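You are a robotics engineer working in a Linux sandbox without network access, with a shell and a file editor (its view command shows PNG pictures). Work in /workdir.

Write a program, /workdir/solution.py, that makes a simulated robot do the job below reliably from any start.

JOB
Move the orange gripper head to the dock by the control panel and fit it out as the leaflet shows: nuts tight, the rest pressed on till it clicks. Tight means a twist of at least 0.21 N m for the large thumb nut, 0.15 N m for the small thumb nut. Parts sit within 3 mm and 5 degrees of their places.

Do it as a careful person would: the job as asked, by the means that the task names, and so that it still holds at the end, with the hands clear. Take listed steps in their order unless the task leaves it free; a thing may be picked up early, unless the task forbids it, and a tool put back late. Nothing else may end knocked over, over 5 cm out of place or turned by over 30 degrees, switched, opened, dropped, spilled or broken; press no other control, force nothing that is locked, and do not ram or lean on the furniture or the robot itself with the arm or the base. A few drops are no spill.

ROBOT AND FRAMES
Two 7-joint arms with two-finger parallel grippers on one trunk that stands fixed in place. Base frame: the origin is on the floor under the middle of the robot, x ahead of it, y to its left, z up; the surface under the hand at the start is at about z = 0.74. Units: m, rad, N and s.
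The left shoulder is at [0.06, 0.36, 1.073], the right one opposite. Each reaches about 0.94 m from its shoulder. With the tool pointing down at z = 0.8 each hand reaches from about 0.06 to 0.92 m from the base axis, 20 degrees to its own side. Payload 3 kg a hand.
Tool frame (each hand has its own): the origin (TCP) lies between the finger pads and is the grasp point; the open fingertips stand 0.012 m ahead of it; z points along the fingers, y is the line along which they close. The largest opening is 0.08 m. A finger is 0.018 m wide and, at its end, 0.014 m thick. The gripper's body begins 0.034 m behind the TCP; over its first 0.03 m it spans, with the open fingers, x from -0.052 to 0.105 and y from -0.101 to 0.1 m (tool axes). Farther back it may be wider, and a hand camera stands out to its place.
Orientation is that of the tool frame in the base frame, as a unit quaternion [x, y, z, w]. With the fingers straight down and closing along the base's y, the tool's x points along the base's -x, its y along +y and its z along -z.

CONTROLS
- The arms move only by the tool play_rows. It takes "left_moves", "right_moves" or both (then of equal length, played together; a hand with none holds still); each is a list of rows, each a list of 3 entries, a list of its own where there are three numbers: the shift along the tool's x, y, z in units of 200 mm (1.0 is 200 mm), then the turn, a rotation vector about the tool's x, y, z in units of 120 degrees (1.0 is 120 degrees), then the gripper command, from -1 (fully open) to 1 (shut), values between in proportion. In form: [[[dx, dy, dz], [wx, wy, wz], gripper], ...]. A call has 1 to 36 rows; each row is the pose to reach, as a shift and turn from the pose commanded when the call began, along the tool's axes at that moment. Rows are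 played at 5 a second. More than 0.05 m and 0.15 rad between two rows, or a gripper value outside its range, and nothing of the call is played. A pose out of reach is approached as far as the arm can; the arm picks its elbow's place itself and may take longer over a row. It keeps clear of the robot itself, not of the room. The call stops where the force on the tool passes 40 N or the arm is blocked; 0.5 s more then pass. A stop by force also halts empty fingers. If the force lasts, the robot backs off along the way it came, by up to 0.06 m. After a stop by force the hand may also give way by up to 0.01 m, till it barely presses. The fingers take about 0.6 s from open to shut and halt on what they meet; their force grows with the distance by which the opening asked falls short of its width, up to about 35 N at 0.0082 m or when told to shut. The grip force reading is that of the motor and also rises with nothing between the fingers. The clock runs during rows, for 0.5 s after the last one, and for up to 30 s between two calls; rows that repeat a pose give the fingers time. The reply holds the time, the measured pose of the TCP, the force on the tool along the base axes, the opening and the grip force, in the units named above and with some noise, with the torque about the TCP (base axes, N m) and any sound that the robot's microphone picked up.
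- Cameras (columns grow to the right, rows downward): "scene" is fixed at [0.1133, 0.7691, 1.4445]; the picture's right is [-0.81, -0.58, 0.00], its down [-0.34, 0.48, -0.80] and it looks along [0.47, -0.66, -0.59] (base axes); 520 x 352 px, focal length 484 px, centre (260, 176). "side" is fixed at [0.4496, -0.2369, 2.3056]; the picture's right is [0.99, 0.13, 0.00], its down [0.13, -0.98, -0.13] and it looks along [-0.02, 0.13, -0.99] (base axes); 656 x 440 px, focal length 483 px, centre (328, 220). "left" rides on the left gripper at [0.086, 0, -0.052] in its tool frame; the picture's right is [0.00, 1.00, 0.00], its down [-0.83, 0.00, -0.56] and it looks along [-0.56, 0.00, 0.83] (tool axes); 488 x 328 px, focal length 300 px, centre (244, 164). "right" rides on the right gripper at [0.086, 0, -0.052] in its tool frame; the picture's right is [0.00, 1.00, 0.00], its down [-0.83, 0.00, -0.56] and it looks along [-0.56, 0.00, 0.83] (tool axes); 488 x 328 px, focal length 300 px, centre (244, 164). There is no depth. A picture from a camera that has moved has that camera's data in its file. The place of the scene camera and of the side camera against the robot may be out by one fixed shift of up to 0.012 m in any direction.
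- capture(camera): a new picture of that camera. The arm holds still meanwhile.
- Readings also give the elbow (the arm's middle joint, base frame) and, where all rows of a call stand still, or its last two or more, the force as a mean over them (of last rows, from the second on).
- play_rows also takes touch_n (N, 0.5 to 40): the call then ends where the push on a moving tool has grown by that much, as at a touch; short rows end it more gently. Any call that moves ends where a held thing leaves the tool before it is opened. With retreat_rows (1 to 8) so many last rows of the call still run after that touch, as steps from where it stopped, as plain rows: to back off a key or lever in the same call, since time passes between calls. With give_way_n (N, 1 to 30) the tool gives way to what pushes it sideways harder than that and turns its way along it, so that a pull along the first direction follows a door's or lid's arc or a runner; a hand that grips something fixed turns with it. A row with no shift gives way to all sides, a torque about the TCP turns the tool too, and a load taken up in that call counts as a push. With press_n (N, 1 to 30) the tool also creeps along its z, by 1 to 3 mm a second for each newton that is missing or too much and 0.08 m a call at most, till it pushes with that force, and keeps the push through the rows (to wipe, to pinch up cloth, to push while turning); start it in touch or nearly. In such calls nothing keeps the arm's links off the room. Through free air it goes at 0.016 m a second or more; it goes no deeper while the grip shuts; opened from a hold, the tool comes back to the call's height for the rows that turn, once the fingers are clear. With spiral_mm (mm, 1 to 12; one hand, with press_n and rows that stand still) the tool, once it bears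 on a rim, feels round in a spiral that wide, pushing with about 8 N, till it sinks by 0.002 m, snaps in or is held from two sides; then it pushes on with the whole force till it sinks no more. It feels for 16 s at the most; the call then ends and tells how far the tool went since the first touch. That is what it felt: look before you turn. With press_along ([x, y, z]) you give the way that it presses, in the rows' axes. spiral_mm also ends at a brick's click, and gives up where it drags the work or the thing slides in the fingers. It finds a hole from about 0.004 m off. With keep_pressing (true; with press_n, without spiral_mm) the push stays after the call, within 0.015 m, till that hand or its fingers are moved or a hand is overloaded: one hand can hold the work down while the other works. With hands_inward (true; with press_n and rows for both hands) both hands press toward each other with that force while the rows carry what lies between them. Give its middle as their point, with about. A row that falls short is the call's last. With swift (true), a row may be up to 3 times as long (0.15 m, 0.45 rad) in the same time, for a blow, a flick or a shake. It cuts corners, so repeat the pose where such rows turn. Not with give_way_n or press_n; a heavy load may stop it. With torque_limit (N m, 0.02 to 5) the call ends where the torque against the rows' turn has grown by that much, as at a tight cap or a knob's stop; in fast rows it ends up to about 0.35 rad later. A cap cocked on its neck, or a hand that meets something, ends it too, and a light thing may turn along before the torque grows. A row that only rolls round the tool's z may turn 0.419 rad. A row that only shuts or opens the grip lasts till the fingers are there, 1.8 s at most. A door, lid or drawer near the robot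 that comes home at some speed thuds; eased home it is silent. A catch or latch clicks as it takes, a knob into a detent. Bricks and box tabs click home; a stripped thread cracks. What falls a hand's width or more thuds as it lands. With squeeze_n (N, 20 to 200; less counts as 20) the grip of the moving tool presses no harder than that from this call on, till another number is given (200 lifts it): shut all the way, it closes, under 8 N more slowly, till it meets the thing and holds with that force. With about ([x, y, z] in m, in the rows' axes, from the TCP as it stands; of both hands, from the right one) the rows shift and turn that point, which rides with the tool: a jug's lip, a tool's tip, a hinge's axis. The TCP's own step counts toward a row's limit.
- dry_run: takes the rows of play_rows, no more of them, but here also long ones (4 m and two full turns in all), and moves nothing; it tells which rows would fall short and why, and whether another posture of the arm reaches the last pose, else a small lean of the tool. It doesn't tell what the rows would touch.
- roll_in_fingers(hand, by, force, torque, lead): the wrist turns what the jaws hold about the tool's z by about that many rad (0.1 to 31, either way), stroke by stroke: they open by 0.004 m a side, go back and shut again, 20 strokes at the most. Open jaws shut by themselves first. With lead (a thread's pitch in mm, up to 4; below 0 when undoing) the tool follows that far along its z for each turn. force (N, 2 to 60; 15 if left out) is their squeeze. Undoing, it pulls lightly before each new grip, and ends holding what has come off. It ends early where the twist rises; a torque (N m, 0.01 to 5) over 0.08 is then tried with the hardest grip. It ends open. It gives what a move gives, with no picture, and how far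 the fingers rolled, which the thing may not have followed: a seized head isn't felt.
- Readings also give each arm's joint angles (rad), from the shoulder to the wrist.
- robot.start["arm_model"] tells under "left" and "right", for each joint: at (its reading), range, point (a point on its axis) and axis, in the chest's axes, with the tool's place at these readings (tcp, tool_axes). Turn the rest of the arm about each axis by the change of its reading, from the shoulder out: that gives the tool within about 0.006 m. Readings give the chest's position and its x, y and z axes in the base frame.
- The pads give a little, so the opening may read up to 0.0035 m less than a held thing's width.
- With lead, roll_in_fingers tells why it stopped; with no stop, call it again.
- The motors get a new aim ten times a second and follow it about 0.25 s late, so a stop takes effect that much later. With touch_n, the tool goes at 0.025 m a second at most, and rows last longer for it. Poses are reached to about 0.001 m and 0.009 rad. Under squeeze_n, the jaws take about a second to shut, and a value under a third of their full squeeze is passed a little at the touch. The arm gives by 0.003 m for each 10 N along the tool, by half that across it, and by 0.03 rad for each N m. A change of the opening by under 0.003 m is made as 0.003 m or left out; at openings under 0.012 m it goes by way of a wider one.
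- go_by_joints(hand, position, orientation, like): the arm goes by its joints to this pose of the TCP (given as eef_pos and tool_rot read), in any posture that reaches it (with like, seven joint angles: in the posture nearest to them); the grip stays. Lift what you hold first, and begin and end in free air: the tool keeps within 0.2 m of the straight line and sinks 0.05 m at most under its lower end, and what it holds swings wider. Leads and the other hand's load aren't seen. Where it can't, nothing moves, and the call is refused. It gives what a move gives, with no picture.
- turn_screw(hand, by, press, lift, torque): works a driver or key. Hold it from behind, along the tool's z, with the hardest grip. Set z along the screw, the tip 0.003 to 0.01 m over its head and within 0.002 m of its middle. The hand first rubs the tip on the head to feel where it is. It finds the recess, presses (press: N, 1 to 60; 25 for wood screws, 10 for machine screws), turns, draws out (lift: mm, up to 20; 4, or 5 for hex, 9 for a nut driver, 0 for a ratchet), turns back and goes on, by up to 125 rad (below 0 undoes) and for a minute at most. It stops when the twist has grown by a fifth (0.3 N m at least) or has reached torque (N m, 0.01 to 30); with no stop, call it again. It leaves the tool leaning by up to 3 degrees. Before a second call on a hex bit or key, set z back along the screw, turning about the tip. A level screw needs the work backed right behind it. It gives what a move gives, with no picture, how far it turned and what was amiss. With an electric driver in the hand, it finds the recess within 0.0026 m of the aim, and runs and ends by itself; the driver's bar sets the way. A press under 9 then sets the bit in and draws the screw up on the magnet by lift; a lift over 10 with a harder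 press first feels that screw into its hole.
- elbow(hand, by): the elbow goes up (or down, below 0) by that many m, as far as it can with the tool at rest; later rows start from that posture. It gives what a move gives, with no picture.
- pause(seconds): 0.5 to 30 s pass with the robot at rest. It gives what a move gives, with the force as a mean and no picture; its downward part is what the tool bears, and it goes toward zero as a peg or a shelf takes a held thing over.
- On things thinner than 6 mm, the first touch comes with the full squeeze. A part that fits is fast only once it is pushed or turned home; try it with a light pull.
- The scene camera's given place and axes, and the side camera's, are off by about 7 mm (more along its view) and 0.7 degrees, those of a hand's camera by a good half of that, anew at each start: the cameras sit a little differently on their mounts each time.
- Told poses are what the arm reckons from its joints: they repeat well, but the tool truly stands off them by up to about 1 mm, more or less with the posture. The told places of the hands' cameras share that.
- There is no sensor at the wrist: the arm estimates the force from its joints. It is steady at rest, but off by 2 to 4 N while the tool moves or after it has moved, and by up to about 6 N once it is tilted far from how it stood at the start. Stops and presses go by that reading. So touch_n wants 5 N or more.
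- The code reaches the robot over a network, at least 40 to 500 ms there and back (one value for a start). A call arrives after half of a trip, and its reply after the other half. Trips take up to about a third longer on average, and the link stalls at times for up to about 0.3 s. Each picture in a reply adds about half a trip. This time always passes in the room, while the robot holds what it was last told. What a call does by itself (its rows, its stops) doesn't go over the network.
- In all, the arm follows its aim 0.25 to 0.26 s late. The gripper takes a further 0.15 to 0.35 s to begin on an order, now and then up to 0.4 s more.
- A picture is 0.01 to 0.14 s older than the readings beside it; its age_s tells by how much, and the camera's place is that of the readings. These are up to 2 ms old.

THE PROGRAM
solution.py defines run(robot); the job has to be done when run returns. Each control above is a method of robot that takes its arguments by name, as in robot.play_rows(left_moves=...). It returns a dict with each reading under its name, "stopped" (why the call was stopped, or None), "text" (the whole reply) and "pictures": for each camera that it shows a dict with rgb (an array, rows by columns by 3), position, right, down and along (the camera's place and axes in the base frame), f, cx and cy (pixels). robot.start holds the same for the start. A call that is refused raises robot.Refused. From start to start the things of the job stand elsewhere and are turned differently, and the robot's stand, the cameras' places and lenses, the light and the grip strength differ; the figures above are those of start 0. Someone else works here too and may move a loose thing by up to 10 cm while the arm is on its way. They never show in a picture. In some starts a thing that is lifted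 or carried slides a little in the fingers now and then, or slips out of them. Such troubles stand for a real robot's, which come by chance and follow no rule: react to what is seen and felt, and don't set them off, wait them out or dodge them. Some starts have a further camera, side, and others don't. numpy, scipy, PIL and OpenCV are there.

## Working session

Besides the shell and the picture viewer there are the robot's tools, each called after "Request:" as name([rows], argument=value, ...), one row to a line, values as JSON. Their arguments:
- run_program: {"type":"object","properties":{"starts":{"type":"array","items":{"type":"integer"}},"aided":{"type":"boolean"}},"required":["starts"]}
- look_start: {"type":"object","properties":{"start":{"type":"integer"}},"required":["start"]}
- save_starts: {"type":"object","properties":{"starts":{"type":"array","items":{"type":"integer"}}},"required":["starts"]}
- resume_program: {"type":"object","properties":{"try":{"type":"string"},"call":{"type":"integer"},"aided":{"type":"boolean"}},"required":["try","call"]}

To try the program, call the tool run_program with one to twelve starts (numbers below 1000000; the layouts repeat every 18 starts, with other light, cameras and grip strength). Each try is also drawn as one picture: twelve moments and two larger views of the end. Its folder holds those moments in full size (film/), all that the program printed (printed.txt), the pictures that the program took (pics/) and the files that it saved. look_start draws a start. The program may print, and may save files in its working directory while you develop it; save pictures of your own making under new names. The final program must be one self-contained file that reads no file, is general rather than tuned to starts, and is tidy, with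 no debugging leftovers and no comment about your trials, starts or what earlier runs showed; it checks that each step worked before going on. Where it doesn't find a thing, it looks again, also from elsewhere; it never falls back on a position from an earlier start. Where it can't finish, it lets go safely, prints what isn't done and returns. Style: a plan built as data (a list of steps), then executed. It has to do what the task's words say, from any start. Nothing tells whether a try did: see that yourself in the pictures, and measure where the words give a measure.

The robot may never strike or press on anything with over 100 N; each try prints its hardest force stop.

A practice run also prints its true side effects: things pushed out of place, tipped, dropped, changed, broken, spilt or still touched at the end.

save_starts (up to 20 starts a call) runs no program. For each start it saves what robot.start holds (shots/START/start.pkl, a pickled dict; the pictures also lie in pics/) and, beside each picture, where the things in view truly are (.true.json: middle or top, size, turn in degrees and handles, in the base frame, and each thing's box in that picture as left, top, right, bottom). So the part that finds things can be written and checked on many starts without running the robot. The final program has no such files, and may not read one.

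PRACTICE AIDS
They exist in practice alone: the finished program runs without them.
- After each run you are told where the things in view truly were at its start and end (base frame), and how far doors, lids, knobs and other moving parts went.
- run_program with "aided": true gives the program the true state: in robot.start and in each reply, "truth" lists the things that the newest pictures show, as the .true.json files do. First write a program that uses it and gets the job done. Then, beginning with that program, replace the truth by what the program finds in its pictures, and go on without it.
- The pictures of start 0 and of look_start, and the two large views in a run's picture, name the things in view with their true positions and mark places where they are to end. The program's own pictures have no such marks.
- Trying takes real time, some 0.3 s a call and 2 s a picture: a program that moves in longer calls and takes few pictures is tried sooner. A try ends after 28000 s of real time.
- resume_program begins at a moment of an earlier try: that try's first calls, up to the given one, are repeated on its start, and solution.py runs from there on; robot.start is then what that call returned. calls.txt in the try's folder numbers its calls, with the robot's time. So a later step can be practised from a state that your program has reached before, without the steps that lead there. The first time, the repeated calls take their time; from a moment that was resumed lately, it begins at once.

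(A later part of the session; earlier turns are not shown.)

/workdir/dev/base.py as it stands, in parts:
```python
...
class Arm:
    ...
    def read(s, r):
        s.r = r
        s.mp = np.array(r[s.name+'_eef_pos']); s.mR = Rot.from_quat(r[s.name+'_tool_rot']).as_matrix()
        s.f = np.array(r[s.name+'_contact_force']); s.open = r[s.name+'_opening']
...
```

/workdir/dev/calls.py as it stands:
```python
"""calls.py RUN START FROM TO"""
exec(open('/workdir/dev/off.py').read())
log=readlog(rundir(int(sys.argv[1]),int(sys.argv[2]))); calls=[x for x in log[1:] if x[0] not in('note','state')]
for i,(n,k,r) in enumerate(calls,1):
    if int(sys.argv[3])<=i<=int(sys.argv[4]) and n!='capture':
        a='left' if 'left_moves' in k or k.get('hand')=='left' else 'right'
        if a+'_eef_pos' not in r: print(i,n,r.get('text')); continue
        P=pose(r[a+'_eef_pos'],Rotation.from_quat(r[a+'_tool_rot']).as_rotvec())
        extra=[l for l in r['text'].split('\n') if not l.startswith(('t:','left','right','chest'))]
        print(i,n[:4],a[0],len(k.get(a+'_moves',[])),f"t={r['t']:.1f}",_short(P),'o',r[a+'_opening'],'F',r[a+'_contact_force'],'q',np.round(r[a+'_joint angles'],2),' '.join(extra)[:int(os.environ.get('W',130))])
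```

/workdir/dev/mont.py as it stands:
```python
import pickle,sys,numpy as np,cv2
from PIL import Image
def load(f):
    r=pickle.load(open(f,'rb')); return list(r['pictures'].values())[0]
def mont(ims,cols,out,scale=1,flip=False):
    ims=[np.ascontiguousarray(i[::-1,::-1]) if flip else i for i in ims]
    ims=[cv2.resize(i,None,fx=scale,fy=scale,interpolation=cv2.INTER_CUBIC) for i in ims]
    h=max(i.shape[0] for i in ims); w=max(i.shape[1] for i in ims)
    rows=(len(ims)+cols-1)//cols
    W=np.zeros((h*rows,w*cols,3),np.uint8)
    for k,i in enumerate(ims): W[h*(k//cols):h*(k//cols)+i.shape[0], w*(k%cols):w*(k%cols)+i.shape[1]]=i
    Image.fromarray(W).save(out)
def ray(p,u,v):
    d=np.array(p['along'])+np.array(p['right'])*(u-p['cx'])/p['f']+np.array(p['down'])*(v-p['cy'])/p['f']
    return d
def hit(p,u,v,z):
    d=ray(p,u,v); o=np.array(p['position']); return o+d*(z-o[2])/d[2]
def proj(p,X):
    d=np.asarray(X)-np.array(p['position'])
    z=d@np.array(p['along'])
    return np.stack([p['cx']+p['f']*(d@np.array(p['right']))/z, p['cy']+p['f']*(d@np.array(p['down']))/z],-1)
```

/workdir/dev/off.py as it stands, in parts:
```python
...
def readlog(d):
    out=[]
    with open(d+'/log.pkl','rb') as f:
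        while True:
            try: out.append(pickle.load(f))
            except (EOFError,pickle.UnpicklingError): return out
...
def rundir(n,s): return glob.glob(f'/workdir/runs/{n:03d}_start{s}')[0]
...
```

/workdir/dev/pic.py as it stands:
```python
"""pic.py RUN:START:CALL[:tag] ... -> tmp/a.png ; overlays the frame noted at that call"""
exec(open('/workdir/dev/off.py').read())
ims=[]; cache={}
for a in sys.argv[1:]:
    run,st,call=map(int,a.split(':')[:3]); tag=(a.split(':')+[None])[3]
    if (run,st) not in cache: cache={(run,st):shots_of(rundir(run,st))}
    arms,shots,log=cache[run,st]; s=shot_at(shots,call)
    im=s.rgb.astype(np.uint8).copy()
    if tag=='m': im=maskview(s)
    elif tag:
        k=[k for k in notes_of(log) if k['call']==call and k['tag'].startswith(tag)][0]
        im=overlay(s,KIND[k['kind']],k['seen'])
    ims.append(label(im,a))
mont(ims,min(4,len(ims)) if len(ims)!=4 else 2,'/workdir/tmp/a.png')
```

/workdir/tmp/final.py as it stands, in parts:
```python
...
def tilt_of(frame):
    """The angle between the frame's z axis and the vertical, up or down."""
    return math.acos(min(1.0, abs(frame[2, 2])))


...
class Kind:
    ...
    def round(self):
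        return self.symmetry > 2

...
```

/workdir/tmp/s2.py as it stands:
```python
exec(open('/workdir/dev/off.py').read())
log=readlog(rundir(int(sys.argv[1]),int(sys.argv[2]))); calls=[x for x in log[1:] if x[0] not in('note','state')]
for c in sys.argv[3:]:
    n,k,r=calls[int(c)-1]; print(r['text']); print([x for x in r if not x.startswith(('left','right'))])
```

Request:
run_program(starts=[109,113,114,122,123,125,115,108])

```text
start 109: the program ran to its end; ended at 1644 s after 770 calls; force stops 0; side effects: none; picture: runs/021_start109/film.png
truly, at the start (base frame, m): orange gripper head middle [0.483, 0.422, 0.794], turned -20.0 degrees; gripper finger middle [0.633, -0.101, 0.754], turned -163.0 degrees; gripper finger middle [0.673, -0.272, 0.754], turned 154.0 degrees; large thumb nut middle [0.442, -0.075, 0.75], turned -129.0 degrees; large thumb nut middle [0.356, -0.049, 0.75], turned -171.0 degrees; small thumb nut middle [0.46, -0.156, 0.749], turned -73.0 degrees; small thumb nut middle [0.597, -0.221, 0.749], turned -78.0 degrees; yellow part pusher middle [0.438, 0.215, 0.76], turned 32.0 degrees; black finger tip middle [0.424, -0.505, 0.757], turned -40.0 degrees; black finger tip middle [0.653, -0.186, 0.757], turned -12.0 degrees; black finger tip middle [0.621, -0.377, 0.757], turned 136.0 degrees; black finger tip middle [0.555, -0.395, 0.757], turned 28.0 degrees; blue air coupling middle [0.49, -0.196, 0.757], turned -96.0 degrees; blue air coupling middle [0.502, -0.329, 0.757], turned -177.0 degrees; leaflet middle [0.826, 0.391, 0.873], turned -100.0 degrees; notebook middle [0.85, -0.3, 0.746], turned -82.0 degrees
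truly, at the end (base frame, m): orange gripper head middle [0.531, 0.04, 0.803], turned -89.0 degrees; gripper finger middle [0.53, 0.085, 0.835], turned 90.0 degrees; gripper finger middle [0.531, -0.004, 0.835], turned -90.0 degrees; large thumb nut middle [0.598, 0.04, 0.778], turned -39.0 degrees; large thumb nut middle [0.462, 0.04, 0.778], turned -95.0 degrees; small thumb nut middle [0.531, -0.018, 0.844], turned -104.0 degrees; small thumb nut middle [0.53, 0.098, 0.844], turned -77.0 degrees; yellow part pusher middle [0.531, 0.04, 0.835], turned 15.0 degrees; black finger tip middle [0.561, 0.013, 0.852], turned -70.0 degrees; black finger tip middle [0.56, 0.068, 0.852], turned -28.0 degrees; black finger tip middle [0.5, 0.068, 0.852], turned 90.0 degrees; black finger tip middle [0.501, 0.013, 0.852], turned 163.0 degrees; blue air coupling middle [0.53, 0.133, 0.807], turned -99.0 degrees; blue air coupling middle [0.532, -0.053, 0.807], turned -132.0 degrees
58 t=107 trouble the orange gripper head is not where it was
770 t=1644 end

start 113: the program ran to its end; ended at 1379 s after 668 calls; force stops 0; side effects: none; picture: runs/021_start113/film.png
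truly, at the start (base frame, m): orange gripper head middle [0.638, 0.281, 0.791], turned -110.0 degrees; gripper finger middle [0.648, -0.101, 0.754], turned -58.0 degrees; gripper finger middle [0.605, -0.244, 0.754], turned -100.0 degrees; large thumb nut middle [0.546, -0.051, 0.75], turned 89.0 degrees; large thumb nut middle [0.436, -0.142, 0.75], turned 159.0 degrees; small thumb nut middle [0.442, -0.01, 0.749], turned 12.0 degrees; small thumb nut middle [0.503, -0.098, 0.749], turned -32.0 degrees; yellow part pusher middle [0.413, 0.435, 0.76], turned 71.0 degrees; black finger tip middle [0.452, -0.212, 0.757], turned 171.0 degrees; black finger tip middle [0.543, -0.312, 0.757], turned 148.0 degrees; black finger tip middle [0.438, 0.048, 0.757], turned 72.0 degrees; black finger tip middle [0.448, -0.423, 0.757], turned 176.0 degrees; blue air coupling middle [0.654, -0.316, 0.757], turned -27.0 degrees; blue air coupling middle [0.524, -0.238, 0.757], turned -74.0 degrees
truly, at the end (base frame, m): orange gripper head middle [0.579, 0.09, 0.803], turned -90.0 degrees; gripper finger middle [0.579, 0.135, 0.835], turned 90.0 degrees; gripper finger middle [0.58, 0.046, 0.835], turned -89.0 degrees; large thumb nut middle [0.648, 0.09, 0.778], turned 150.0 degrees; large thumb nut middle [0.512, 0.09, 0.778], turned -135.0 degrees; small thumb nut middle [0.579, 0.032, 0.844], turned -7.0 degrees; small thumb nut middle [0.579, 0.148, 0.844], turned -49.0 degrees; yellow part pusher middle [0.579, 0.09, 0.835], turned 11.0 degrees; black finger tip middle [0.609, 0.063, 0.852], turned -127.0 degrees; black finger tip middle [0.549, 0.062, 0.852], turned 103.0 degrees; black finger tip middle [0.609, 0.118, 0.852], turned -48.0 degrees; black finger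 tip middle [0.549, 0.117, 0.852], turned 146.0 degrees; blue air coupling middle [0.579, 0.184, 0.807], turned 15.0 degrees; blue air coupling middle [0.579, -0.003, 0.807], turned -44.0 degrees
668 t=1379 end

start 114: the program ran to its end; ended at 1470 s after 732 calls; force stops 0; side effects: none; picture: runs/021_start114/film.png
truly, at the start (base frame, m): orange gripper head middle [0.617, 0.302, 0.792], turned 96.0 degrees; gripper finger middle [0.544, -0.078, 0.754], turned 8.0 degrees; gripper finger middle [0.474, -0.393, 0.754], turned 133.0 degrees; large thumb nut middle [0.381, 0.089, 0.75], turned 71.0 degrees; large thumb nut middle [0.376, -0.069, 0.75], turned 21.0 degrees; small thumb nut middle [0.367, 0.023, 0.749], turned -93.0 degrees; small thumb nut middle [0.352, -0.124, 0.749], turned 104.0 degrees; yellow part pusher middle [0.475, 0.323, 0.76], turned 64.0 degrees; black finger tip middle [0.532, -0.288, 0.757], turned -54.0 degrees; black finger tip middle [0.501, -0.156, 0.757], turned -17.0 degrees; black finger tip middle [0.387, -0.312, 0.757], turned 58.0 degrees; black finger tip middle [0.603, -0.181, 0.757], turned 105.0 degrees; blue air coupling middle [0.406, -0.226, 0.757], turned 90.0 degrees; blue air coupling middle [0.598, -0.433, 0.757], turned -32.0 degrees; notebook middle [0.85, -0.25, 0.746], turned -82.0 degrees; two-way radio middle [0.9, -0.41, 0.832], turned -105.0 degrees
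truly, at the end (base frame, m): orange gripper head middle [0.53, 0.091, 0.803], turned -90.0 degrees; gripper finger middle [0.53, 0.134, 0.835], turned 91.0 degrees; gripper finger middle [0.53, 0.047, 0.835], turned -90.0 degrees; large thumb nut middle [0.598, 0.09, 0.778], turned -163.0 degrees; large thumb nut middle [0.462, 0.09, 0.778], turned 137.0 degrees; small thumb nut middle [0.53, 0.033, 0.844], turned -126.0 degrees; small thumb nut middle [0.53, 0.149, 0.844], turned 86.0 degrees; yellow part pusher middle [0.53, 0.091, 0.835], turned 20.0 degrees; black finger tip middle [0.56, 0.064, 0.852], turned 22.0 degrees; black finger tip middle [0.5, 0.117, 0.852], turned 28.0 degrees; black finger tip middle [0.5, 0.064, 0.852], turned 42.0 degrees; black finger tip middle [0.56, 0.118, 0.852], turned 92.0 degrees; blue air coupling middle [0.529, 0.183, 0.809], turned 105.0 degrees; blue air coupling middle [0.531, -0.002, 0.807], turned 56.0 degrees
732 t=1470 end

start 122: the program ran to its end; ended at 1774 s after 715 calls; force stops 0; side effects: none; picture: runs/021_start122/film.png
truly, at the start (base frame, m): orange gripper head middle [0.505, 0.419, 0.795], turned 104.0 degrees; gripper finger middle [0.612, -0.148, 0.754], turned -21.0 degrees; gripper finger middle [0.537, -0.449, 0.754], turned 125.0 degrees; large thumb nut middle [0.399, -0.08, 0.75], turned 70.0 degrees; large thumb nut middle [0.502, -0.274, 0.75], turned -155.0 degrees; small thumb nut middle [0.582, -0.072, 0.749], turned -66.0 degrees; small thumb nut middle [0.494, -0.218, 0.749], turned 101.0 degrees; yellow part pusher middle [0.584, 0.174, 0.76], turned 144.0 degrees; black finger tip middle [0.709, -0.122, 0.757], turned -77.0 degrees; black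 finger tip middle [0.716, -0.183, 0.757], turned 16.0 degrees; black finger tip middle [0.605, -0.298, 0.757], turned 72.0 degrees; black finger tip middle [0.772, -0.435, 0.757], turned 63.0 degrees; blue air coupling middle [0.466, -0.101, 0.757], turned 63.0 degrees; blue air coupling middle [0.546, -0.2, 0.757], turned -27.0 degrees; leaflet middle [0.831, 0.346, 0.873], turned -87.0 degrees; notebook middle [0.9, -0.3, 0.746], turned -82.0 degrees
truly, at the end (base frame, m): orange gripper head middle [0.581, 0.04, 0.803], turned 90.0 degrees; gripper finger middle [0.581, 0.084, 0.835], turned 91.0 degrees; gripper finger middle [0.581, -0.004, 0.835], turned -90.0 degrees; large thumb nut middle [0.512, 0.04, 0.778], turned 118.0 degrees; large thumb nut middle [0.648, 0.04, 0.778], turned -61.0 degrees; small thumb nut middle [0.581, -0.018, 0.844], turned -82.0 degrees; small thumb nut middle [0.581, 0.098, 0.844], turned 100.0 degrees; yellow part pusher middle [0.581, 0.04, 0.835], turned 145.0 degrees; black finger tip middle [0.611, 0.013, 0.852], turned 43.0 degrees; black finger tip middle [0.611, 0.068, 0.852], turned -13.0 degrees; black finger tip middle [0.551, 0.067, 0.852], turned 162.0 degrees; black finger tip middle [0.551, 0.013, 0.852], turned 17.0 degrees; blue air coupling middle [0.581, 0.133, 0.807], turned 94.0 degrees; blue air coupling middle [0.581, -0.053, 0.807], turned 5.0 degrees
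715 t=1774 end

start 123: the program ran to its end; ended at 1435 s after 700 calls; force stops 0; side effects: none; picture: runs/021_start123/film.png
truly, at the start (base frame, m): orange gripper head middle [0.511, 0.315, 0.795], turned -6.0 degrees; gripper finger middle [0.588, -0.392, 0.754], turned 124.0 degrees; gripper finger middle [0.707, -0.081, 0.754], turned 177.0 degrees; large thumb nut middle [0.433, -0.029, 0.75], turned -130.0 degrees; large thumb nut middle [0.607, -0.28, 0.75], turned 160.0 degrees; small thumb nut middle [0.633, -0.137, 0.749], turned -161.0 degrees; small thumb nut middle [0.421, -0.138, 0.749], turned -15.0 degrees; yellow part pusher middle [0.476, 0.073, 0.76], turned -113.0 degrees; black finger tip middle [0.679, -0.332, 0.757], turned -114.0 degrees; black finger tip middle [0.408, -0.338, 0.757], turned 148.0 degrees; black finger tip middle [0.484, -0.103, 0.757], turned -138.0 degrees; black finger tip middle [0.676, -0.283, 0.757], turned -85.0 degrees; blue air coupling middle [0.39, -0.246, 0.757], turned 176.0 degrees; blue air coupling middle [0.523, -0.171, 0.757], turned 114.0 degrees
truly, at the end (base frame, m): orange gripper head middle [0.581, 0.04, 0.803], turned -90.0 degrees; gripper finger middle [0.581, 0.084, 0.835], turned 90.0 degrees; gripper finger middle [0.581, -0.004, 0.835], turned -90.0 degrees; large thumb nut middle [0.648, 0.04, 0.778], turned 170.0 degrees; large thumb nut middle [0.512, 0.04, 0.778], turned 87.0 degrees; small thumb nut middle [0.581, -0.018, 0.844], turned 171.0 degrees; small thumb nut middle [0.581, 0.098, 0.844], turned -41.0 degrees; yellow part pusher middle [0.581, 0.04, 0.835], turned 156.0 degrees; black finger tip middle [0.551, 0.014, 0.852], turned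 -119.0 degrees; black finger tip middle [0.611, 0.013, 0.852], turned -123.0 degrees; black finger tip middle [0.611, 0.067, 0.852], turned -167.0 degrees; black finger tip middle [0.551, 0.067, 0.852], turned -42.0 degrees; blue air coupling middle [0.581, 0.133, 0.807], turned -166.0 degrees; blue air coupling middle [0.581, -0.053, 0.807], turned 137.0 degrees
700 t=1435 end

start 125: the program ran to its end; ended at 1356 s after 694 calls; force stops 0; side effects: none; picture: runs/021_start125/film.png
truly, at the start (base frame, m): orange gripper head middle [0.635, 0.159, 0.792], turned -43.0 degrees; gripper finger middle [0.698, -0.464, 0.754], turned 4.0 degrees; gripper finger middle [0.528, -0.205, 0.754], turned 74.0 degrees; large thumb nut middle [0.408, -0.244, 0.75], turned -7.0 degrees; large thumb nut middle [0.401, -0.4, 0.75], turned 116.0 degrees; small thumb nut middle [0.649, -0.315, 0.749], turned -75.0 degrees; small thumb nut middle [0.579, -0.361, 0.749], turned 18.0 degrees; yellow part pusher middle [0.422, -0.137, 0.76], turned -13.0 degrees; black finger tip middle [0.567, -0.27, 0.757], turned 111.0 degrees; black finger tip middle [0.535, -0.427, 0.757], turned -13.0 degrees; black finger tip middle [0.588, -0.516, 0.757], turned 29.0 degrees; black finger tip middle [0.452, -0.382, 0.757], turned -80.0 degrees; blue air coupling middle [0.683, -0.181, 0.757], turned -49.0 degrees; blue air coupling middle [0.628, -0.503, 0.757], turned -157.0 degrees
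truly, at the end (base frame, m): orange gripper head middle [0.581, -0.06, 0.803], turned -90.0 degrees; gripper finger middle [0.581, -0.016, 0.835], turned 90.0 degrees; gripper finger middle [0.581, -0.104, 0.835], turned -90.0 degrees; large thumb nut middle [0.512, -0.06, 0.778], turned -95.0 degrees; large thumb nut middle [0.648, -0.06, 0.778], turned -133.0 degrees; small thumb nut middle [0.581, -0.118, 0.844], turned -60.0 degrees; small thumb nut middle [0.581, -0.002, 0.844], turned 28.0 degrees; yellow part pusher middle [0.581, -0.06, 0.835], turned 7.0 degrees; black finger tip middle [0.551, -0.087, 0.852], turned 127.0 degrees; black finger tip middle [0.551, -0.034, 0.852], turned 61.0 degrees; black finger tip middle [0.611, -0.087, 0.852], turned 117.0 degrees; black finger tip middle [0.611, -0.033, 0.852], turned -80.0 degrees; blue air coupling middle [0.581, 0.033, 0.807], turned 18.0 degrees; blue air coupling middle [0.581, -0.153, 0.807], turned -102.0 degrees
694 t=1356 end

start 115: the program ran to its end; ended at 1720 s after 819 calls; force stops 0; side effects: none; picture: runs/021_start115/film.png
truly, at the start (base frame, m): orange gripper head middle [0.566, 0.351, 0.792], turned -136.0 degrees; gripper finger middle [0.791, -0.146, 0.754], turned 177.0 degrees; gripper finger middle [0.739, -0.243, 0.754], turned 4.0 degrees; large thumb nut middle [0.573, -0.066, 0.75], turned 135.0 degrees; large thumb nut middle [0.474, -0.11, 0.75], turned -97.0 degrees; small thumb nut middle [0.776, 0.005, 0.749], turned 47.0 degrees; small thumb nut middle [0.71, -0.047, 0.749], turned 109.0 degrees; yellow part pusher middle [0.643, 0.037, 0.76], turned 176.0 degrees; black finger tip middle [0.621, -0.077, 0.757], turned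 -53.0 degrees; black finger tip middle [0.729, -0.173, 0.757], turned 39.0 degrees; black finger tip middle [0.543, 0.077, 0.757], turned 20.0 degrees; black finger tip middle [0.828, 0.04, 0.757], turned 114.0 degrees; blue air coupling middle [0.856, -0.212, 0.757], turned 122.0 degrees; blue air coupling middle [0.727, -0.12, 0.757], turned -97.0 degrees
truly, at the end (base frame, m): orange gripper head middle [0.679, 0.139, 0.803], turned 90.0 degrees; gripper finger middle [0.679, 0.183, 0.835], turned 90.0 degrees; gripper finger middle [0.679, 0.095, 0.835], turned -90.0 degrees; large thumb nut middle [0.748, 0.14, 0.778], turned -30.0 degrees; large thumb nut middle [0.612, 0.14, 0.778], turned -40.0 degrees; small thumb nut middle [0.679, 0.197, 0.844], turned 146.0 degrees; small thumb nut middle [0.679, 0.081, 0.844], turned 102.0 degrees; yellow part pusher middle [0.679, 0.139, 0.835], turned 160.0 degrees; black finger tip middle [0.649, 0.112, 0.852], turned -53.0 degrees; black finger tip middle [0.649, 0.166, 0.852], turned 100.0 degrees; black finger tip middle [0.709, 0.112, 0.852], turned -41.0 degrees; black finger tip middle [0.709, 0.166, 0.852], turned -16.0 degrees; blue air coupling middle [0.679, 0.233, 0.807], turned 151.0 degrees; blue air coupling middle [0.679, 0.046, 0.807], turned -68.0 degrees
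819 t=1720 end

start 108: the program ran to its end; ended at 1688 s after 726 calls; force stops 0; side effects: none; picture: runs/021_start108/film.png
truly, at the start (base frame, m): orange gripper head middle [0.412, 0.198, 0.795], turned 31.0 degrees; gripper finger middle [0.629, -0.243, 0.754], turned 71.0 degrees; gripper finger middle [0.563, -0.459, 0.754], turned 64.0 degrees; large thumb nut middle [0.33, -0.229, 0.75], turned 118.0 degrees; large thumb nut middle [0.381, -0.331, 0.75], turned 168.0 degrees; small thumb nut middle [0.528, -0.267, 0.749], turned 7.0 degrees; small thumb nut middle [0.463, -0.372, 0.749], turned 95.0 degrees; yellow part pusher middle [0.375, -0.004, 0.76], turned 165.0 degrees; black finger tip middle [0.463, -0.507, 0.757], turned -161.0 degrees; black finger tip middle [0.443, -0.265, 0.757], turned 82.0 degrees; black finger tip middle [0.404, -0.122, 0.757], turned 124.0 degrees; black finger tip middle [0.56, -0.558, 0.757], turned -89.0 degrees; blue air coupling middle [0.636, -0.438, 0.757], turned 41.0 degrees; blue air coupling middle [0.793, -0.269, 0.757], turned 155.0 degrees
truly, at the end (base frame, m): orange gripper head middle [0.531, -0.06, 0.803], turned 90.0 degrees; gripper finger middle [0.53, -0.103, 0.835], turned -90.0 degrees; gripper finger middle [0.531, -0.016, 0.835], turned 90.0 degrees; large thumb nut middle [0.462, -0.06, 0.778], turned -167.0 degrees; large thumb nut middle [0.598, -0.06, 0.778], turned -84.0 degrees; small thumb nut middle [0.531, -0.118, 0.844], turned -10.0 degrees; small thumb nut middle [0.531, -0.002, 0.844], turned 108.0 degrees; yellow part pusher middle [0.531, -0.06, 0.835], turned 165.0 degrees; black finger tip middle [0.561, -0.087, 0.852], turned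 -57.0 degrees; black finger tip middle [0.561, -0.033, 0.852], turned 66.0 degrees; black finger tip middle [0.501, -0.033, 0.852], turned -147.0 degrees; black finger tip middle [0.501, -0.086, 0.852], turned -118.0 degrees; blue air coupling middle [0.531, -0.153, 0.807], turned 102.0 degrees; blue air coupling middle [0.531, 0.033, 0.807], turned -161.0 degrees
726 t=1688 end
```

```bash
cd /workdir; grep -n "coupling" runs/021_start114/notes.txt | cut -c1-200 | tail -22; tail -32 runs/021_start114/notes.txt | cut -c1-200
```

```text
169:692 t=1382 move: kind=blue air coupling arm=left cost=1.228 at=[404.5 -227.5 740.0 y0.0 t0.0] to=[529.4 182.7 790.5 y90.3 t0.0]
170:695 t=1391 hover: kind=blue air coupling was=[404.5 -227.5 740.0 y0.0 t0.0] seen=(([405.9 -225.9 740.0 y0.0 t0.0] 0.938))
171:698 t=1396 close: kind=blue air coupling was=[405.9 -225.9 740.0 y0.0 t0.0] seen=[405.7 -226.8 740.0 y-0.0 t0.0] share=0.893
172:702 t=1400 gripped: kind=blue air coupling held=[0.1 -0.0 28.8 y-105.4 t0.3] opening=0.017
173:704 t=1407 in hand: kind=blue air coupling change=[-0.0002, 0.0004, 0.0001] share=0.902 held=[0.1 -0.0 28.8 y-105.4 t0.3] seen=[527.7 183.1 813.3 y15.4 t0.1]
176:709 t=1412 lowered: kind=blue air coupling tool=[529.6 182.2 819.2 y-90.1 t0.2] at=[529.4 182.6 826.9 y-90.0 t0.1] seat=[529.4 182.7 790.5 y90.3 t0.0]
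179:713 t=1425 seated: kind=blue air coupling was=[529.4 182.7 790.5 y90.3 t0.0] seen=[529.5 183.6 790.7 y90.3 t0.0] share=0.661
180:713 t=1425 move: kind=blue air coupling arm=right cost=1.358 at=[598.7 -432.8 740.0 y-0.0 t0.0] to=[530.3 -3.3 790.5 y90.3 t0.0]
181:716 t=1432 hover: kind=blue air coupling was=[598.7 -432.8 740.0 y-0.0 t0.0] seen=(([596.8 -432.9 740.0 y0.0 t0.0] 0.929))
182:719 t=1437 close: kind=blue air coupling was=[596.8 -432.9 740.0 y0.0 t0.0] seen=[596.5 -433.1 740.0 y0.0 t0.0] share=0.866
183:721 t=1439 gripped: kind=blue air coupling held=[0.3 -0.0 28.8 y0.1 t0.2] opening=0.017
184:724 t=1448 in hand: kind=blue air coupling change=[0.0001, -0.0004, -0.0003] share=0.976 held=[0.3 -0.0 28.8 y0.1 t0.2] seen=[530.4 -3.6 811.9 y90.4 t0.2]
187:727 t=1452 lowered: kind=blue air coupling tool=[530.3 -2.9 819.6 y90.3 t0.1] at=[530.3 -3.0 828.1 y90.6 t0.2] seat=[530.3 -3.7 790.5 y90.2 t0.0]
190:731 t=1466 seated: kind=blue air coupling was=[530.3 -3.7 790.5 y90.2 t0.0] seen=[530.7 -4.1 790.6 y90.2 t0.3] share=0.964
679 t=1357 close: kind=black finger tip was=[386.8 -313.6 740.0 y-0.0 t0.0] seen=[386.6 -313.3 740.0 y-0.0 t0.0] share=1.000
684 t=1362 gripped: kind=black finger tip held=[0.1 -0.1 27.3 y60.4 t0.5] opening=0.015
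686 t=1368 in hand: kind=black finger tip change=[0.0004, 0.0001, 0.0005] share=0.793 held=[0.1 -0.1 27.3 y60.4 t0.5] seen=[499.1 62.5 858.8 y-15.1 t0.3]
686 t=1368 base: kind=gripper finger was=[530.0 44.9 821.3 y-90.3 t0.0] seen=[529.2 45.6 821.2 y-89.4 t0.0] share=1.000
    688 play_rows: stopped in row 5 (right hand): the force on the tool changed by as much as was asked; the commanded pose now l | 
688 t=1371 lowered: kind=black finger tip tool=[498.9 62.3 862.0 y46.0 t0.6] at=[499.6 63.0 866.6 y45.8 t0.6] seat=[499.0 62.2 835.1 y-89.4 t0.0]
    689 play_rows: stopped in row 2 (right hand): it sank and bears again, or is held from two sides; the commanded pose is now t | snap
689 t=1380 pressed: z=0.835 at=[499.9 63.0 835.0 y-14.5 t1.6] heard=snap
692 t=1382 seated: kind=black finger tip was=[499.0 62.2 835.1 y-89.4 t0.0] seen=[499.3 63.0 835.0 y-89.4 t0.1] share=0.896
692 t=1382 move: kind=blue air coupling arm=left cost=1.228 at=[404.5 -227.5 740.0 y0.0 t0.0] to=[529.4 182.7 790.5 y90.3 t0.0]
695 t=1391 hover: kind=blue air coupling was=[404.5 -227.5 740.0 y0.0 t0.0] seen=(([405.9 -225.9 740.0 y0.0 t0.0] 0.938))
698 t=1396 close: kind=blue air coupling was=[405.9 -225.9 740.0 y0.0 t0.0] seen=[405.7 -226.8 740.0 y-0.0 t0.0] share=0.893
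702 t=1400 gripped: kind=blue air coupling held=[0.1 -0.0 28.8 y-105.4 t0.3] opening=0.017
704 t=1407 in hand: kind=blue air coupling change=[-0.0002, 0.0004, 0.0001] share=0.902 held=[0.1 -0.0 28.8 y-105.4 t0.3] seen=[527.7 183.1 813.3 y15.4 t0.1]
704 t=1407 base: kind=orange gripper head was=[529.9 89.7 760.5 y90.3 t0.0] seen=[529.7 90.6 760.6 y90.4 t0.0] share=0.475
    709 play_rows: stopped in row 4 (left hand): the force on the tool changed by as much as was asked; the commanded pose now li | 
709 t=1412 lowered: kind=blue air coupling tool=[529.6 182.2 819.2 y-90.1 t0.2] at=[529.4 182.6 826.9 y-90.0 t0.1] seat=[529.4 182.7 790.5 y90.3 t0.0]
    710 play_rows: stopped in row 2 (left hand): it sank and bears again, or is held from two sides; the commanded pose is now th | snap
710 t=1422 pressed: z=0.790 at=[529.5 182.3 791.1 y15.0 t1.6] heard=snap
713 t=1425 seated: kind=blue air coupling was=[529.4 182.7 790.5 y90.3 t0.0] seen=[529.5 183.6 790.7 y90.3 t0.0] share=0.661
713 t=1425 move: kind=blue air coupling arm=right cost=1.358 at=[598.7 -432.8 740.0 y-0.0 t0.0] to=[530.3 -3.3 790.5 y90.3 t0.0]
716 t=1432 hover: kind=blue air coupling was=[598.7 -432.8 740.0 y-0.0 t0.0] seen=(([596.8 -432.9 740.0 y0.0 t0.0] 0.929))
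719 t=1437 close: kind=blue air coupling was=[596.8 -432.9 740.0 y0.0 t0.0] seen=[596.5 -433.1 740.0 y0.0 t0.0] share=0.866
721 t=1439 gripped: kind=blue air coupling held=[0.3 -0.0 28.8 y0.1 t0.2] opening=0.017
724 t=1448 in hand: kind=blue air coupling change=[0.0001, -0.0004, -0.0003] share=0.976 held=[0.3 -0.0 28.8 y0.1 t0.2] seen=[530.4 -3.6 811.9 y90.4 t0.2]
724 t=1448 base: kind=orange gripper head was=[529.9 89.7 760.5 y90.3 t0.0] seen=[530.0 89.3 760.5 y90.2 t0.0] share=0.544
    727 play_rows: stopped in row 5 (right hand): the force on the tool changed by as much as was asked; the commanded pose now l | 
727 t=1452 lowered: kind=blue air coupling tool=[530.3 -2.9 819.6 y90.3 t0.1] at=[530.3 -3.0 828.1 y90.6 t0.2] seat=[530.3 -3.7 790.5 y90.2 t0.0]
    728 play_rows: stopped in row 2 (right hand): it sank and bears again, or is held from two sides; the commanded pose is now t | snap
728 t=1463 pressed: z=0.791 at=[530.1 -3.5 789.8 y89.7 t1.7] heard=snap
731 t=1466 seated: kind=blue air coupling was=[530.3 -3.7 790.5 y90.2 t0.0] seen=[530.7 -4.1 790.6 y90.2 t0.3] share=0.964
732 t=1470 end: 
```

View /workdir/runs/021_start114/film.png

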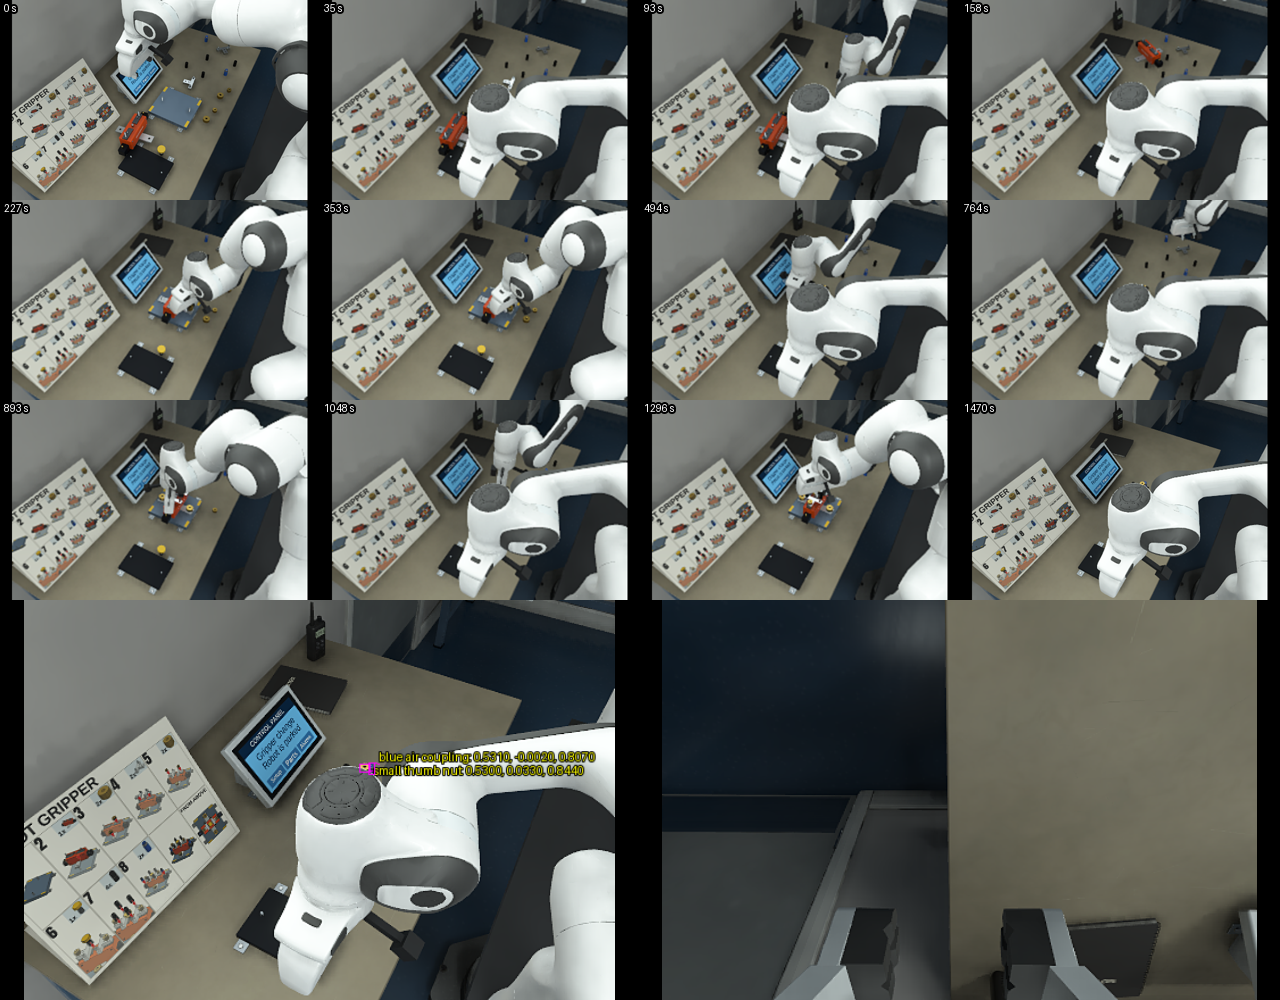

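```bash
cd /workdir; cat > tmp/k7.py <<'E'
exec(open('/workdir/dev/off.py').read())
for run,sts in [(21,(114,109,113,122,123,125,115,108)),(20,(90,92,93,94))]:
  for st in sts:
    log=readlog(rundir(run,st)); last=None
    for n,k,r in log:
        if n=='play_rows': last=k,r
        if n=='note' and k['tag']=='lowered': kind=k['kind']; low=k
        if n=='note' and k['tag']=='pressed' and 'nut' not in kind and 'gripper' not in kind:
            a='left' if 'left_moves' in last[0] else 'right'; r=last[1]
            ex=[l for l in r['text'].split('\n') if not l.startswith(('t:','left','right','chest','stopped','hardest','stops'))]
            if st==114 or 'coup' in kind: print(st,k['call'],kind[-8:],a[0],'dz %.1f'%(1e3*(k['at'][2,3]-k['z'])),'tilt %.1f'%math.degrees(tilt_of(k['at'])),'dxy',((k['at'][:2,3]-low['seat'][:2,3])*1e3).round(1),'F',r[a+'_contact_force'],'T',r[a+'_torque'],' '.join(ex)[:150])
E
python3 tmp/k7.py; python3 tmp/s2.py 21 114 710 | tail -8; python3 dev/pic.py 21:114:713:seated 21:114:731:seated 21:114:704:"in hand" 21:114:724:"in hand"
```

```text
114 611 t pusher l dz -0.7 tilt 0.7 dxy [0.7 0.6] F [1.1, 1.1, 0.0] T [-0.03, 0.16, 0.14] the left tool went since the first touch: [-0.0004, 0.0006, -0.0011] heard: snap
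114 631 nger tip r dz 0.6 tilt 0.6 dxy [ 0.  -0.3] F [-0.8, 0.9, 2.1] T [0.01, 0.04, 0.13] the right tool went since the first touch: [-0.0004, -0.0008, -0.005] heard: snap
114 652 nger tip l dz -0.1 tilt 2.0 dxy [ 0.7 -0.8] F [0.6, -0.9, 1.0] T [0.05, 0.08, 0.07] the left tool went since the first touch: [0.0009, 0.0, -0.0055] heard: snap
114 671 nger tip r dz -0.6 tilt 1.2 dxy [-0.4  0.6] F [1.8, 1.0, 1.6] T [0.14, 0.32, 0.17] the right tool went since the first touch: [-0.0002, -0.0003, -0.0055] heard: snap
114 689 nger tip r dz -0.2 tilt 1.6 dxy [1.  0.7] F [0.2, 1.3, 3.3] T [0.27, 0.13, 0.07] the right tool went since the first touch: [-0.0001, 0.0005, -0.005] heard: snap
114 710 coupling l dz 0.6 tilt 1.6 dxy [ 0.1 -0.4] F [2.8, -0.2, -7.5] T [-0.24, 0.17, -0.05] the left tool went since the first touch: [-0.0007, -0.0007, -0.0047] heard: snap
114 728 coupling r dz -0.7 tilt 1.7 dxy [-0.3  0.2] F [-0.5, 0.4, 0.9] T [0.2, 0.22, 0.19] the right tool went since the first touch: [0.0005, 0.0001, -0.0065] heard: snap
109 747 coupling l dz -3.0 tilt 0.4 dxy [ 0.2 -1.6] F [-2.2, 0.7, 0.3] T [-0.24, -0.01, 0.04] the left tool went since the first touch: [-0.0003, -0.0014, -0.0116] heard: snap
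109 766 coupling r dz -2.8 tilt 0.4 dxy [-0.2  0.1] F [0.9, -0.7, -0.3] T [0.12, 0.11, -0.07] the right tool went since the first touch: [0.0, 0.0001, -0.0123] heard: snap
113 647 coupling r dz -1.3 tilt 0.2 dxy [-0.4  0.9] F [-1.0, 1.7, -0.6] T [0.12, 0.07, 0.12] the right tool went since the first touch: [-0.0003, 0.0003, -0.0102] heard: snap
113 663 coupling r dz 2.2 tilt 0.5 dxy [0.1 1.4] F [0.4, 0.1, -4.0] T [0.13, 0.12, 0.34] the right tool went since the first touch: [0.0002, 0.0014, -0.004]
113 664 coupling r dz -2.3 tilt 0.3 dxy [0.4 2.2] F [-13.0, -13.7, 30.2] T [-0.01, 0.35, 0.28] heard: snap
122 695 coupling l dz -1.9 tilt 0.4 dxy [-0.  -0.9] F [2.2, -0.5, -0.2] T [-0.03, 0.18, 0.1] the left tool went since the first touch: [0.0, -0.0003, -0.0107] heard: snap
122 711 coupling r dz -2.8 tilt 0.3 dxy [-0.4  1.2] F [-0.1, -2.0, 1.2] T [0.29, 0.16, -0.02] the right tool went since the first touch: [-0.0004, 0.0006, -0.0109] heard: snap
123 675 coupling l dz 4.0 tilt 0.3 dxy [0.4 0.1] F [0.6, -2.5, 4.6] T [-0.08, 0.0, -0.16] the left tool went since the first touch: [-0.0002, -0.0002, -0.0031]
123 676 coupling l dz -1.4 tilt 0.4 dxy [0.7 0.2] F [-6.0, 2.5, 30.1] T [0.03, 0.18, -0.09] heard: snap
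123 696 coupling r dz -1.4 tilt 0.3 dxy [ 0.9 -2.4] F [0.8, 0.1, 1.1] T [-0.1, 0.16, 0.32] the right tool went since the first touch: [0.0011, -0.0033, -0.0164] heard: snap
125 670 coupling r dz 3.3 tilt 1.3 dxy [ 0.1 -0.4] F [-0.5, 0.2, -1.2] T [-0.23, -0.06, 0.02] the right tool went since the first touch: [-0.0006, -0.0002, -0.0036]
125 671 coupling r dz -2.3 tilt 1.5 dxy [0.7 0.3] F [-13.1, -3.3, 29.0] T [-0.16, 0.12, 0.08] heard: snap
125 689 coupling r dz 4.8 tilt 0.9 dxy [-0.1 -0.7] F [-1.2, -0.3, 1.8] T [-0.17, 0.15, -0.08] the right tool went since the first touch: [-0.0005, -0.0008, -0.0014]
125 690 coupling r dz -2.3 tilt 1.2 dxy [0.7 0.7] F [-13.2, -6.4, 30.4] T [-0.26, 0.25, 0.05] heard: snap
115 774 coupling r dz 0.5 tilt 0.6 dxy [ 0.3 -0.5] F [-0.1, -2.5, 2.8] T [0.2, -0.17, 0.27] the right tool went since the first touch: [-0.0002, 0.0002, -0.0101] heard: snap
115 815 coupling l dz 0.1 tilt 1.7 dxy [0.2 0.2] F [-2.6, -0.7, -0.4] T [0.07, -0.26, 0.19] the left tool went since the first touch: [0.0009, 0.0005, -0.0064] heard: snap
108 683 coupling r dz -1.1 tilt 1.2 dxy [0.  0.7] F [1.3, 1.0, 1.8] T [-0.23, 0.06, -0.03] the right tool went since the first touch: [0.0, 0.0009, -0.0099] heard: snap
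108 722 coupling l dz -0.5 tilt 0.6 dxy [ 0.2 -0.7] F [-1.2, -0.7, 1.5] T [-0.05, -0.04, -0.2] the left tool went since the first touch: [-0.0002, -0.0001, -0.0099] heard: snap
90 600 coupling r dz -4.3 tilt 0.3 dxy [0.8 1.8] F [2.4, 1.4, -0.7] T [0.01, 0.14, -0.02] the right tool went since the first touch: [-0.0001, 0.0011, -0.0112] heard: snap
90 713 coupling l dz -1.8 tilt 0.4 dxy [-0.  -1.2] F [2.4, -0.1, 1.4] T [0.07, 0.44, 0.16] the left tool went since the first touch: [-0.0001, -0.0011, -0.0105] heard: snap
92 597 coupling r dz -1.3 tilt 0.4 dxy [0.1 0.1] F [-1.2, -3.4, 4.8] T [0.31, -0.09, 0.2] the right tool went since the first touch: [-0.0001, -0.0004, -0.0107] heard: snap
92 621 coupling l dz -0.5 tilt 0.4 dxy [0.2 0.4] F [-2.0, -1.2, 1.3] T [0.07, -0.11, -0.13] the left tool went since the first touch: [-0.0004, 0.0002, -0.011] heard: snap
93 584 coupling r dz 2.8 tilt 0.2 dxy [0.1 0.5] F [-4.8, 0.2, 9.9] T [-0.26, 0.16, 0.11] the right tool went since the first touch: [0.0003, -0.0005, -0.0026]
93 585 coupling r dz -2.3 tilt 0.6 dxy [0.5 1.5] F [-9.9, -3.1, 29.7] T [-0.29, 0.08, 0.21] heard: snap
93 621 coupling l dz -2.0 tilt 0.6 dxy [ 0.6 -2.5] F [-0.2, -1.2, 1.2] T [0.1, 0.01, 0.09] the left tool went since the first touch: [0.0002, -0.0029, -0.0143] heard: snap
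94 573 coupling l dz -0.4 tilt 0.5 dxy [ 0.7 -0.4] F [1.3, -2.2, 0.0] T [0.17, -0.03, 0.18] the left tool went since the first touch: [0.0001, -0.0005, -0.0105] heard: snap
94 596 coupling r dz -1.6 tilt 1.3 dxy [-0.4 -0.3] F [0.3, 1.9, -2.1] T [-0.16, 0.09, 0.19] the right tool went since the first touch: [0.0002, 0.0001, -0.0078] heard: snap
right_elbow: [-0.0809, -0.3479, 1.3669]
left joints allow a turn about the tool's z of: [3.142, -4.014]
the left tool went since the first touch: [-0.0007, -0.0007, -0.0047]
chest position: [0.0003, 0.0, 1.0731]
chest axes: [[1.0, 0.0, -0.0003], [0.0, 1.0, 0.0], [0.0003, 0.0, 1.0]]
heard: snap
stopped in row 2 (left hand): it sank and bears again, or is held from two sides; the commanded pose is now the measured one
['stopped', 'text', 't', 'the left tool went since the first touch', 'chest position', 'chest axes', 'heard', 'stopped in row 2 (left hand)', 'pictures']
```

View /workdir/tmp/a.png

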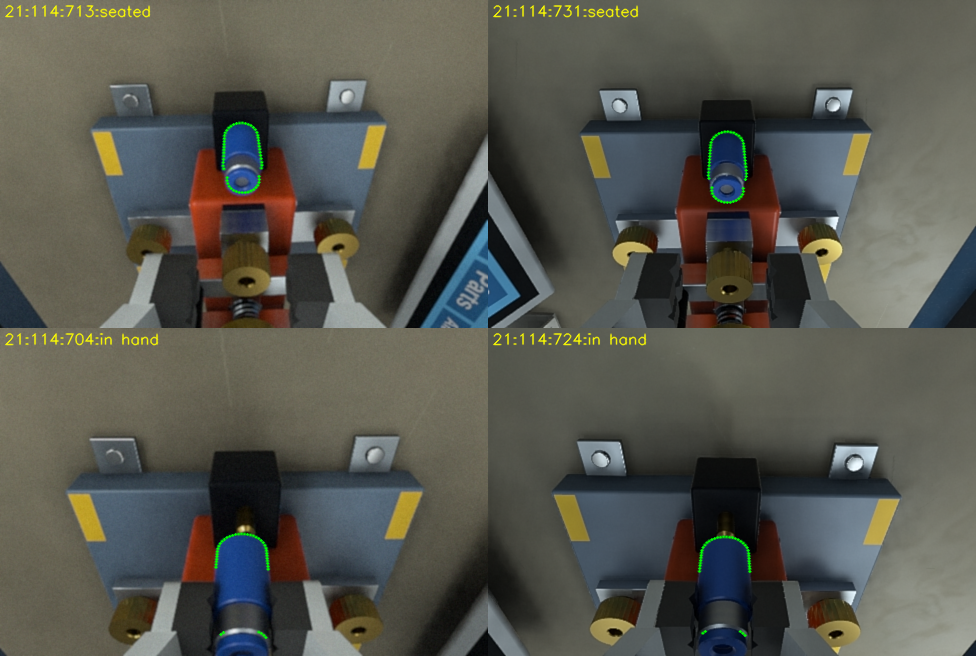

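```bash
cd /workdir; W=60 python3 dev/calls.py 21 113 662 666 | cut -c1-190; W=60 python3 dev/calls.py 21 125 688 692| cut -c1-190;  W=60 python3 dev/calls.py 21 114 708 712| cut -c1-190; python3 - <<'E'
exec(open('/workdir/dev/off.py').read())
for run,sts in [(21,(114,109,113,122,123,125,115,108)),(20,(90,92,93,94,97,102,103,106))]:
  out=[]
  for st in sts:
    log=readlog(rundir(run,st)); last=None
    for n,k,r in log:
        if n=='play_rows': last=k,r
        if n=='note' and k['tag']=='lowered': kind=k['kind']; low=k
        if n=='note' and k['tag']=='pressed' and 'spiral_mm' in last[0]:
            a='left' if 'left_moves' in last[0] else 'right'; r=last[1]
            out.append((r[a+'_contact_force'][2],st,k['call'],kind[-6:],r.get('heard')))
  print(sorted(out)[:8])
E
```

```text
662 play r 5 t=1355.7 [578.8 183.1 826.5 y90.5 t0.1] o 0.0167 F [0.2, 0.3, -4.1] q [ 0.57  0.98  0.35  1.25 -0.35  0.97 -0.61] stopped in row 5 (right hand): the force on the tool changed
663 play r 2 t=1366.7 [579.0 184.6 820.6 y90.1 t0.5] o 0.0167 F [0.4, 0.1, -4.0] q [ 0.58  1.    0.34  1.23 -0.34  0.98 -0.6 ] the right tool went since the first touch: [0.0002, 0.0014, 
664 play r 12 t=1369.7 [579.2 185.3 816.1 y90.2 t0.3] o 0.0167 F [-13.0, -13.7, 30.2] q [ 0.58  1.01  0.34  1.22 -0.35  0.98 -0.6 ] heard: snap
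665 play r 1 t=1372.0 [579.1 185.2 816.4 y90.2 t0.2] o 0.0275 F [1.0, -0.1, -0.7] q [ 0.58  1.    0.34  1.23 -0.35  0.97 -0.6 ] 
666 play r 4 t=1373.4 [579.3 184.8 857.6 y90.0 t0.6] o 0.0275 F [-0.8, 1.3, -0.8] q [ 0.57  0.94  0.35  1.23 -0.33  1.04 -0.61] 
688 play r 5 t=1336.4 [581.6 33.2 826.2 y90.0 t0.4] o 0.017 F [0.0, 0.8, -3.8] q [ 0.45  0.66  0.21  1.8  -0.19  0.7  -0.81] stopped in row 4 (right hand): the force on the tool changed
689 play r 2 t=1345.8 [580.9 32.5 822.7 y89.6 t1.3] o 0.0169 F [-1.2, -0.3, 1.8] q [ 0.45  0.66  0.21  1.82 -0.2   0.66 -0.79] the right tool went since the first touch: [-0.0005, -0.0008
690 play r 12 t=1348.8 [581.5 33.8 815.6 y89.7 t1.6] o 0.017 F [-13.2, -6.4, 30.4] q [ 0.45  0.68  0.2   1.81 -0.21  0.65 -0.79] heard: snap
691 play r 1 t=1350.8 [581.3 33.7 815.7 y89.7 t1.6] o 0.0281 F [-0.5, 1.6, -1.3] q [ 0.45  0.67  0.21  1.82 -0.21  0.64 -0.79] 
692 play r 3 t=1352.0 [580.4 32.1 859.6 y89.7 t1.2] o 0.0281 F [1.1, 0.3, -1.9] q [ 0.43  0.59  0.23  1.83 -0.18  0.73 -0.8 ] 
708 play l 1 t=1411.1 [529.1 182.0 834.9 y-90.0 t0.1] o 0.0168 F [0.7, 0.8, -0.8] q [ 0.22  0.3   0.13  2.39 -0.09  0.45 -1.15] 
709 play l 5 t=1412.5 [529.4 182.6 826.9 y-90.0 t0.1] o 0.0168 F [2.6, 0.1, -3.8] q [ 0.22  0.32  0.13  2.39 -0.09  0.44 -1.14] stopped in row 4 (left hand): the force on the tool changed 
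710 play l 2 t=1422.2 [528.9 181.7 819.8 y-90.3 t1.6] o 0.0168 F [2.8, -0.2, -7.5] q [ 0.24  0.33  0.11  2.4  -0.13  0.38 -1.11] the left tool went since the first touch: [-0.0007, -0.0007,
711 play l 1 t=1423.8 [529.0 181.7 819.9 y-90.3 t1.7] o 0.0278 F [1.2, 0.7, 0.2] q [ 0.24  0.34  0.11  2.4  -0.13  0.38 -1.11] 
712 play l 3 t=1425.0 [527.7 181.7 881.5 y-90.2 t1.6] o 0.0278 F [0.7, -0.4, -0.6] q [ 0.21  0.18  0.15  2.42 -0.08  0.53 -1.15] 
[(-7.5, 114, 710, 'upling', 'snap'), (-6.5, 113, 69, 'r head', None), (-5.3, 114, 101, 'r head', None), (-5.0, 108, 68, 'r head', None), (-4.0, 113, 663, 'upling', None), (-3.5, 122, 79, 'r head', None), (-2.5, 108, 87, 'mb nut', None), (-1.8, 113, 85, 'mb nut', None)]
[(-7.4, 90, 525, 'er tip', 'snap'), (-5.4, 90, 71, 'r head', None), (-5.1, 103, 90, 'r head', None), (-3.8, 93, 69, 'r head', None), (-2.1, 94, 596, 'upling', 'snap'), (-1.5, 90, 90, 'mb nut', None), (-1.4, 90, 202, 'mb nut', None), (-1.3, 106, 590, 'er tip', 'snap')]
```

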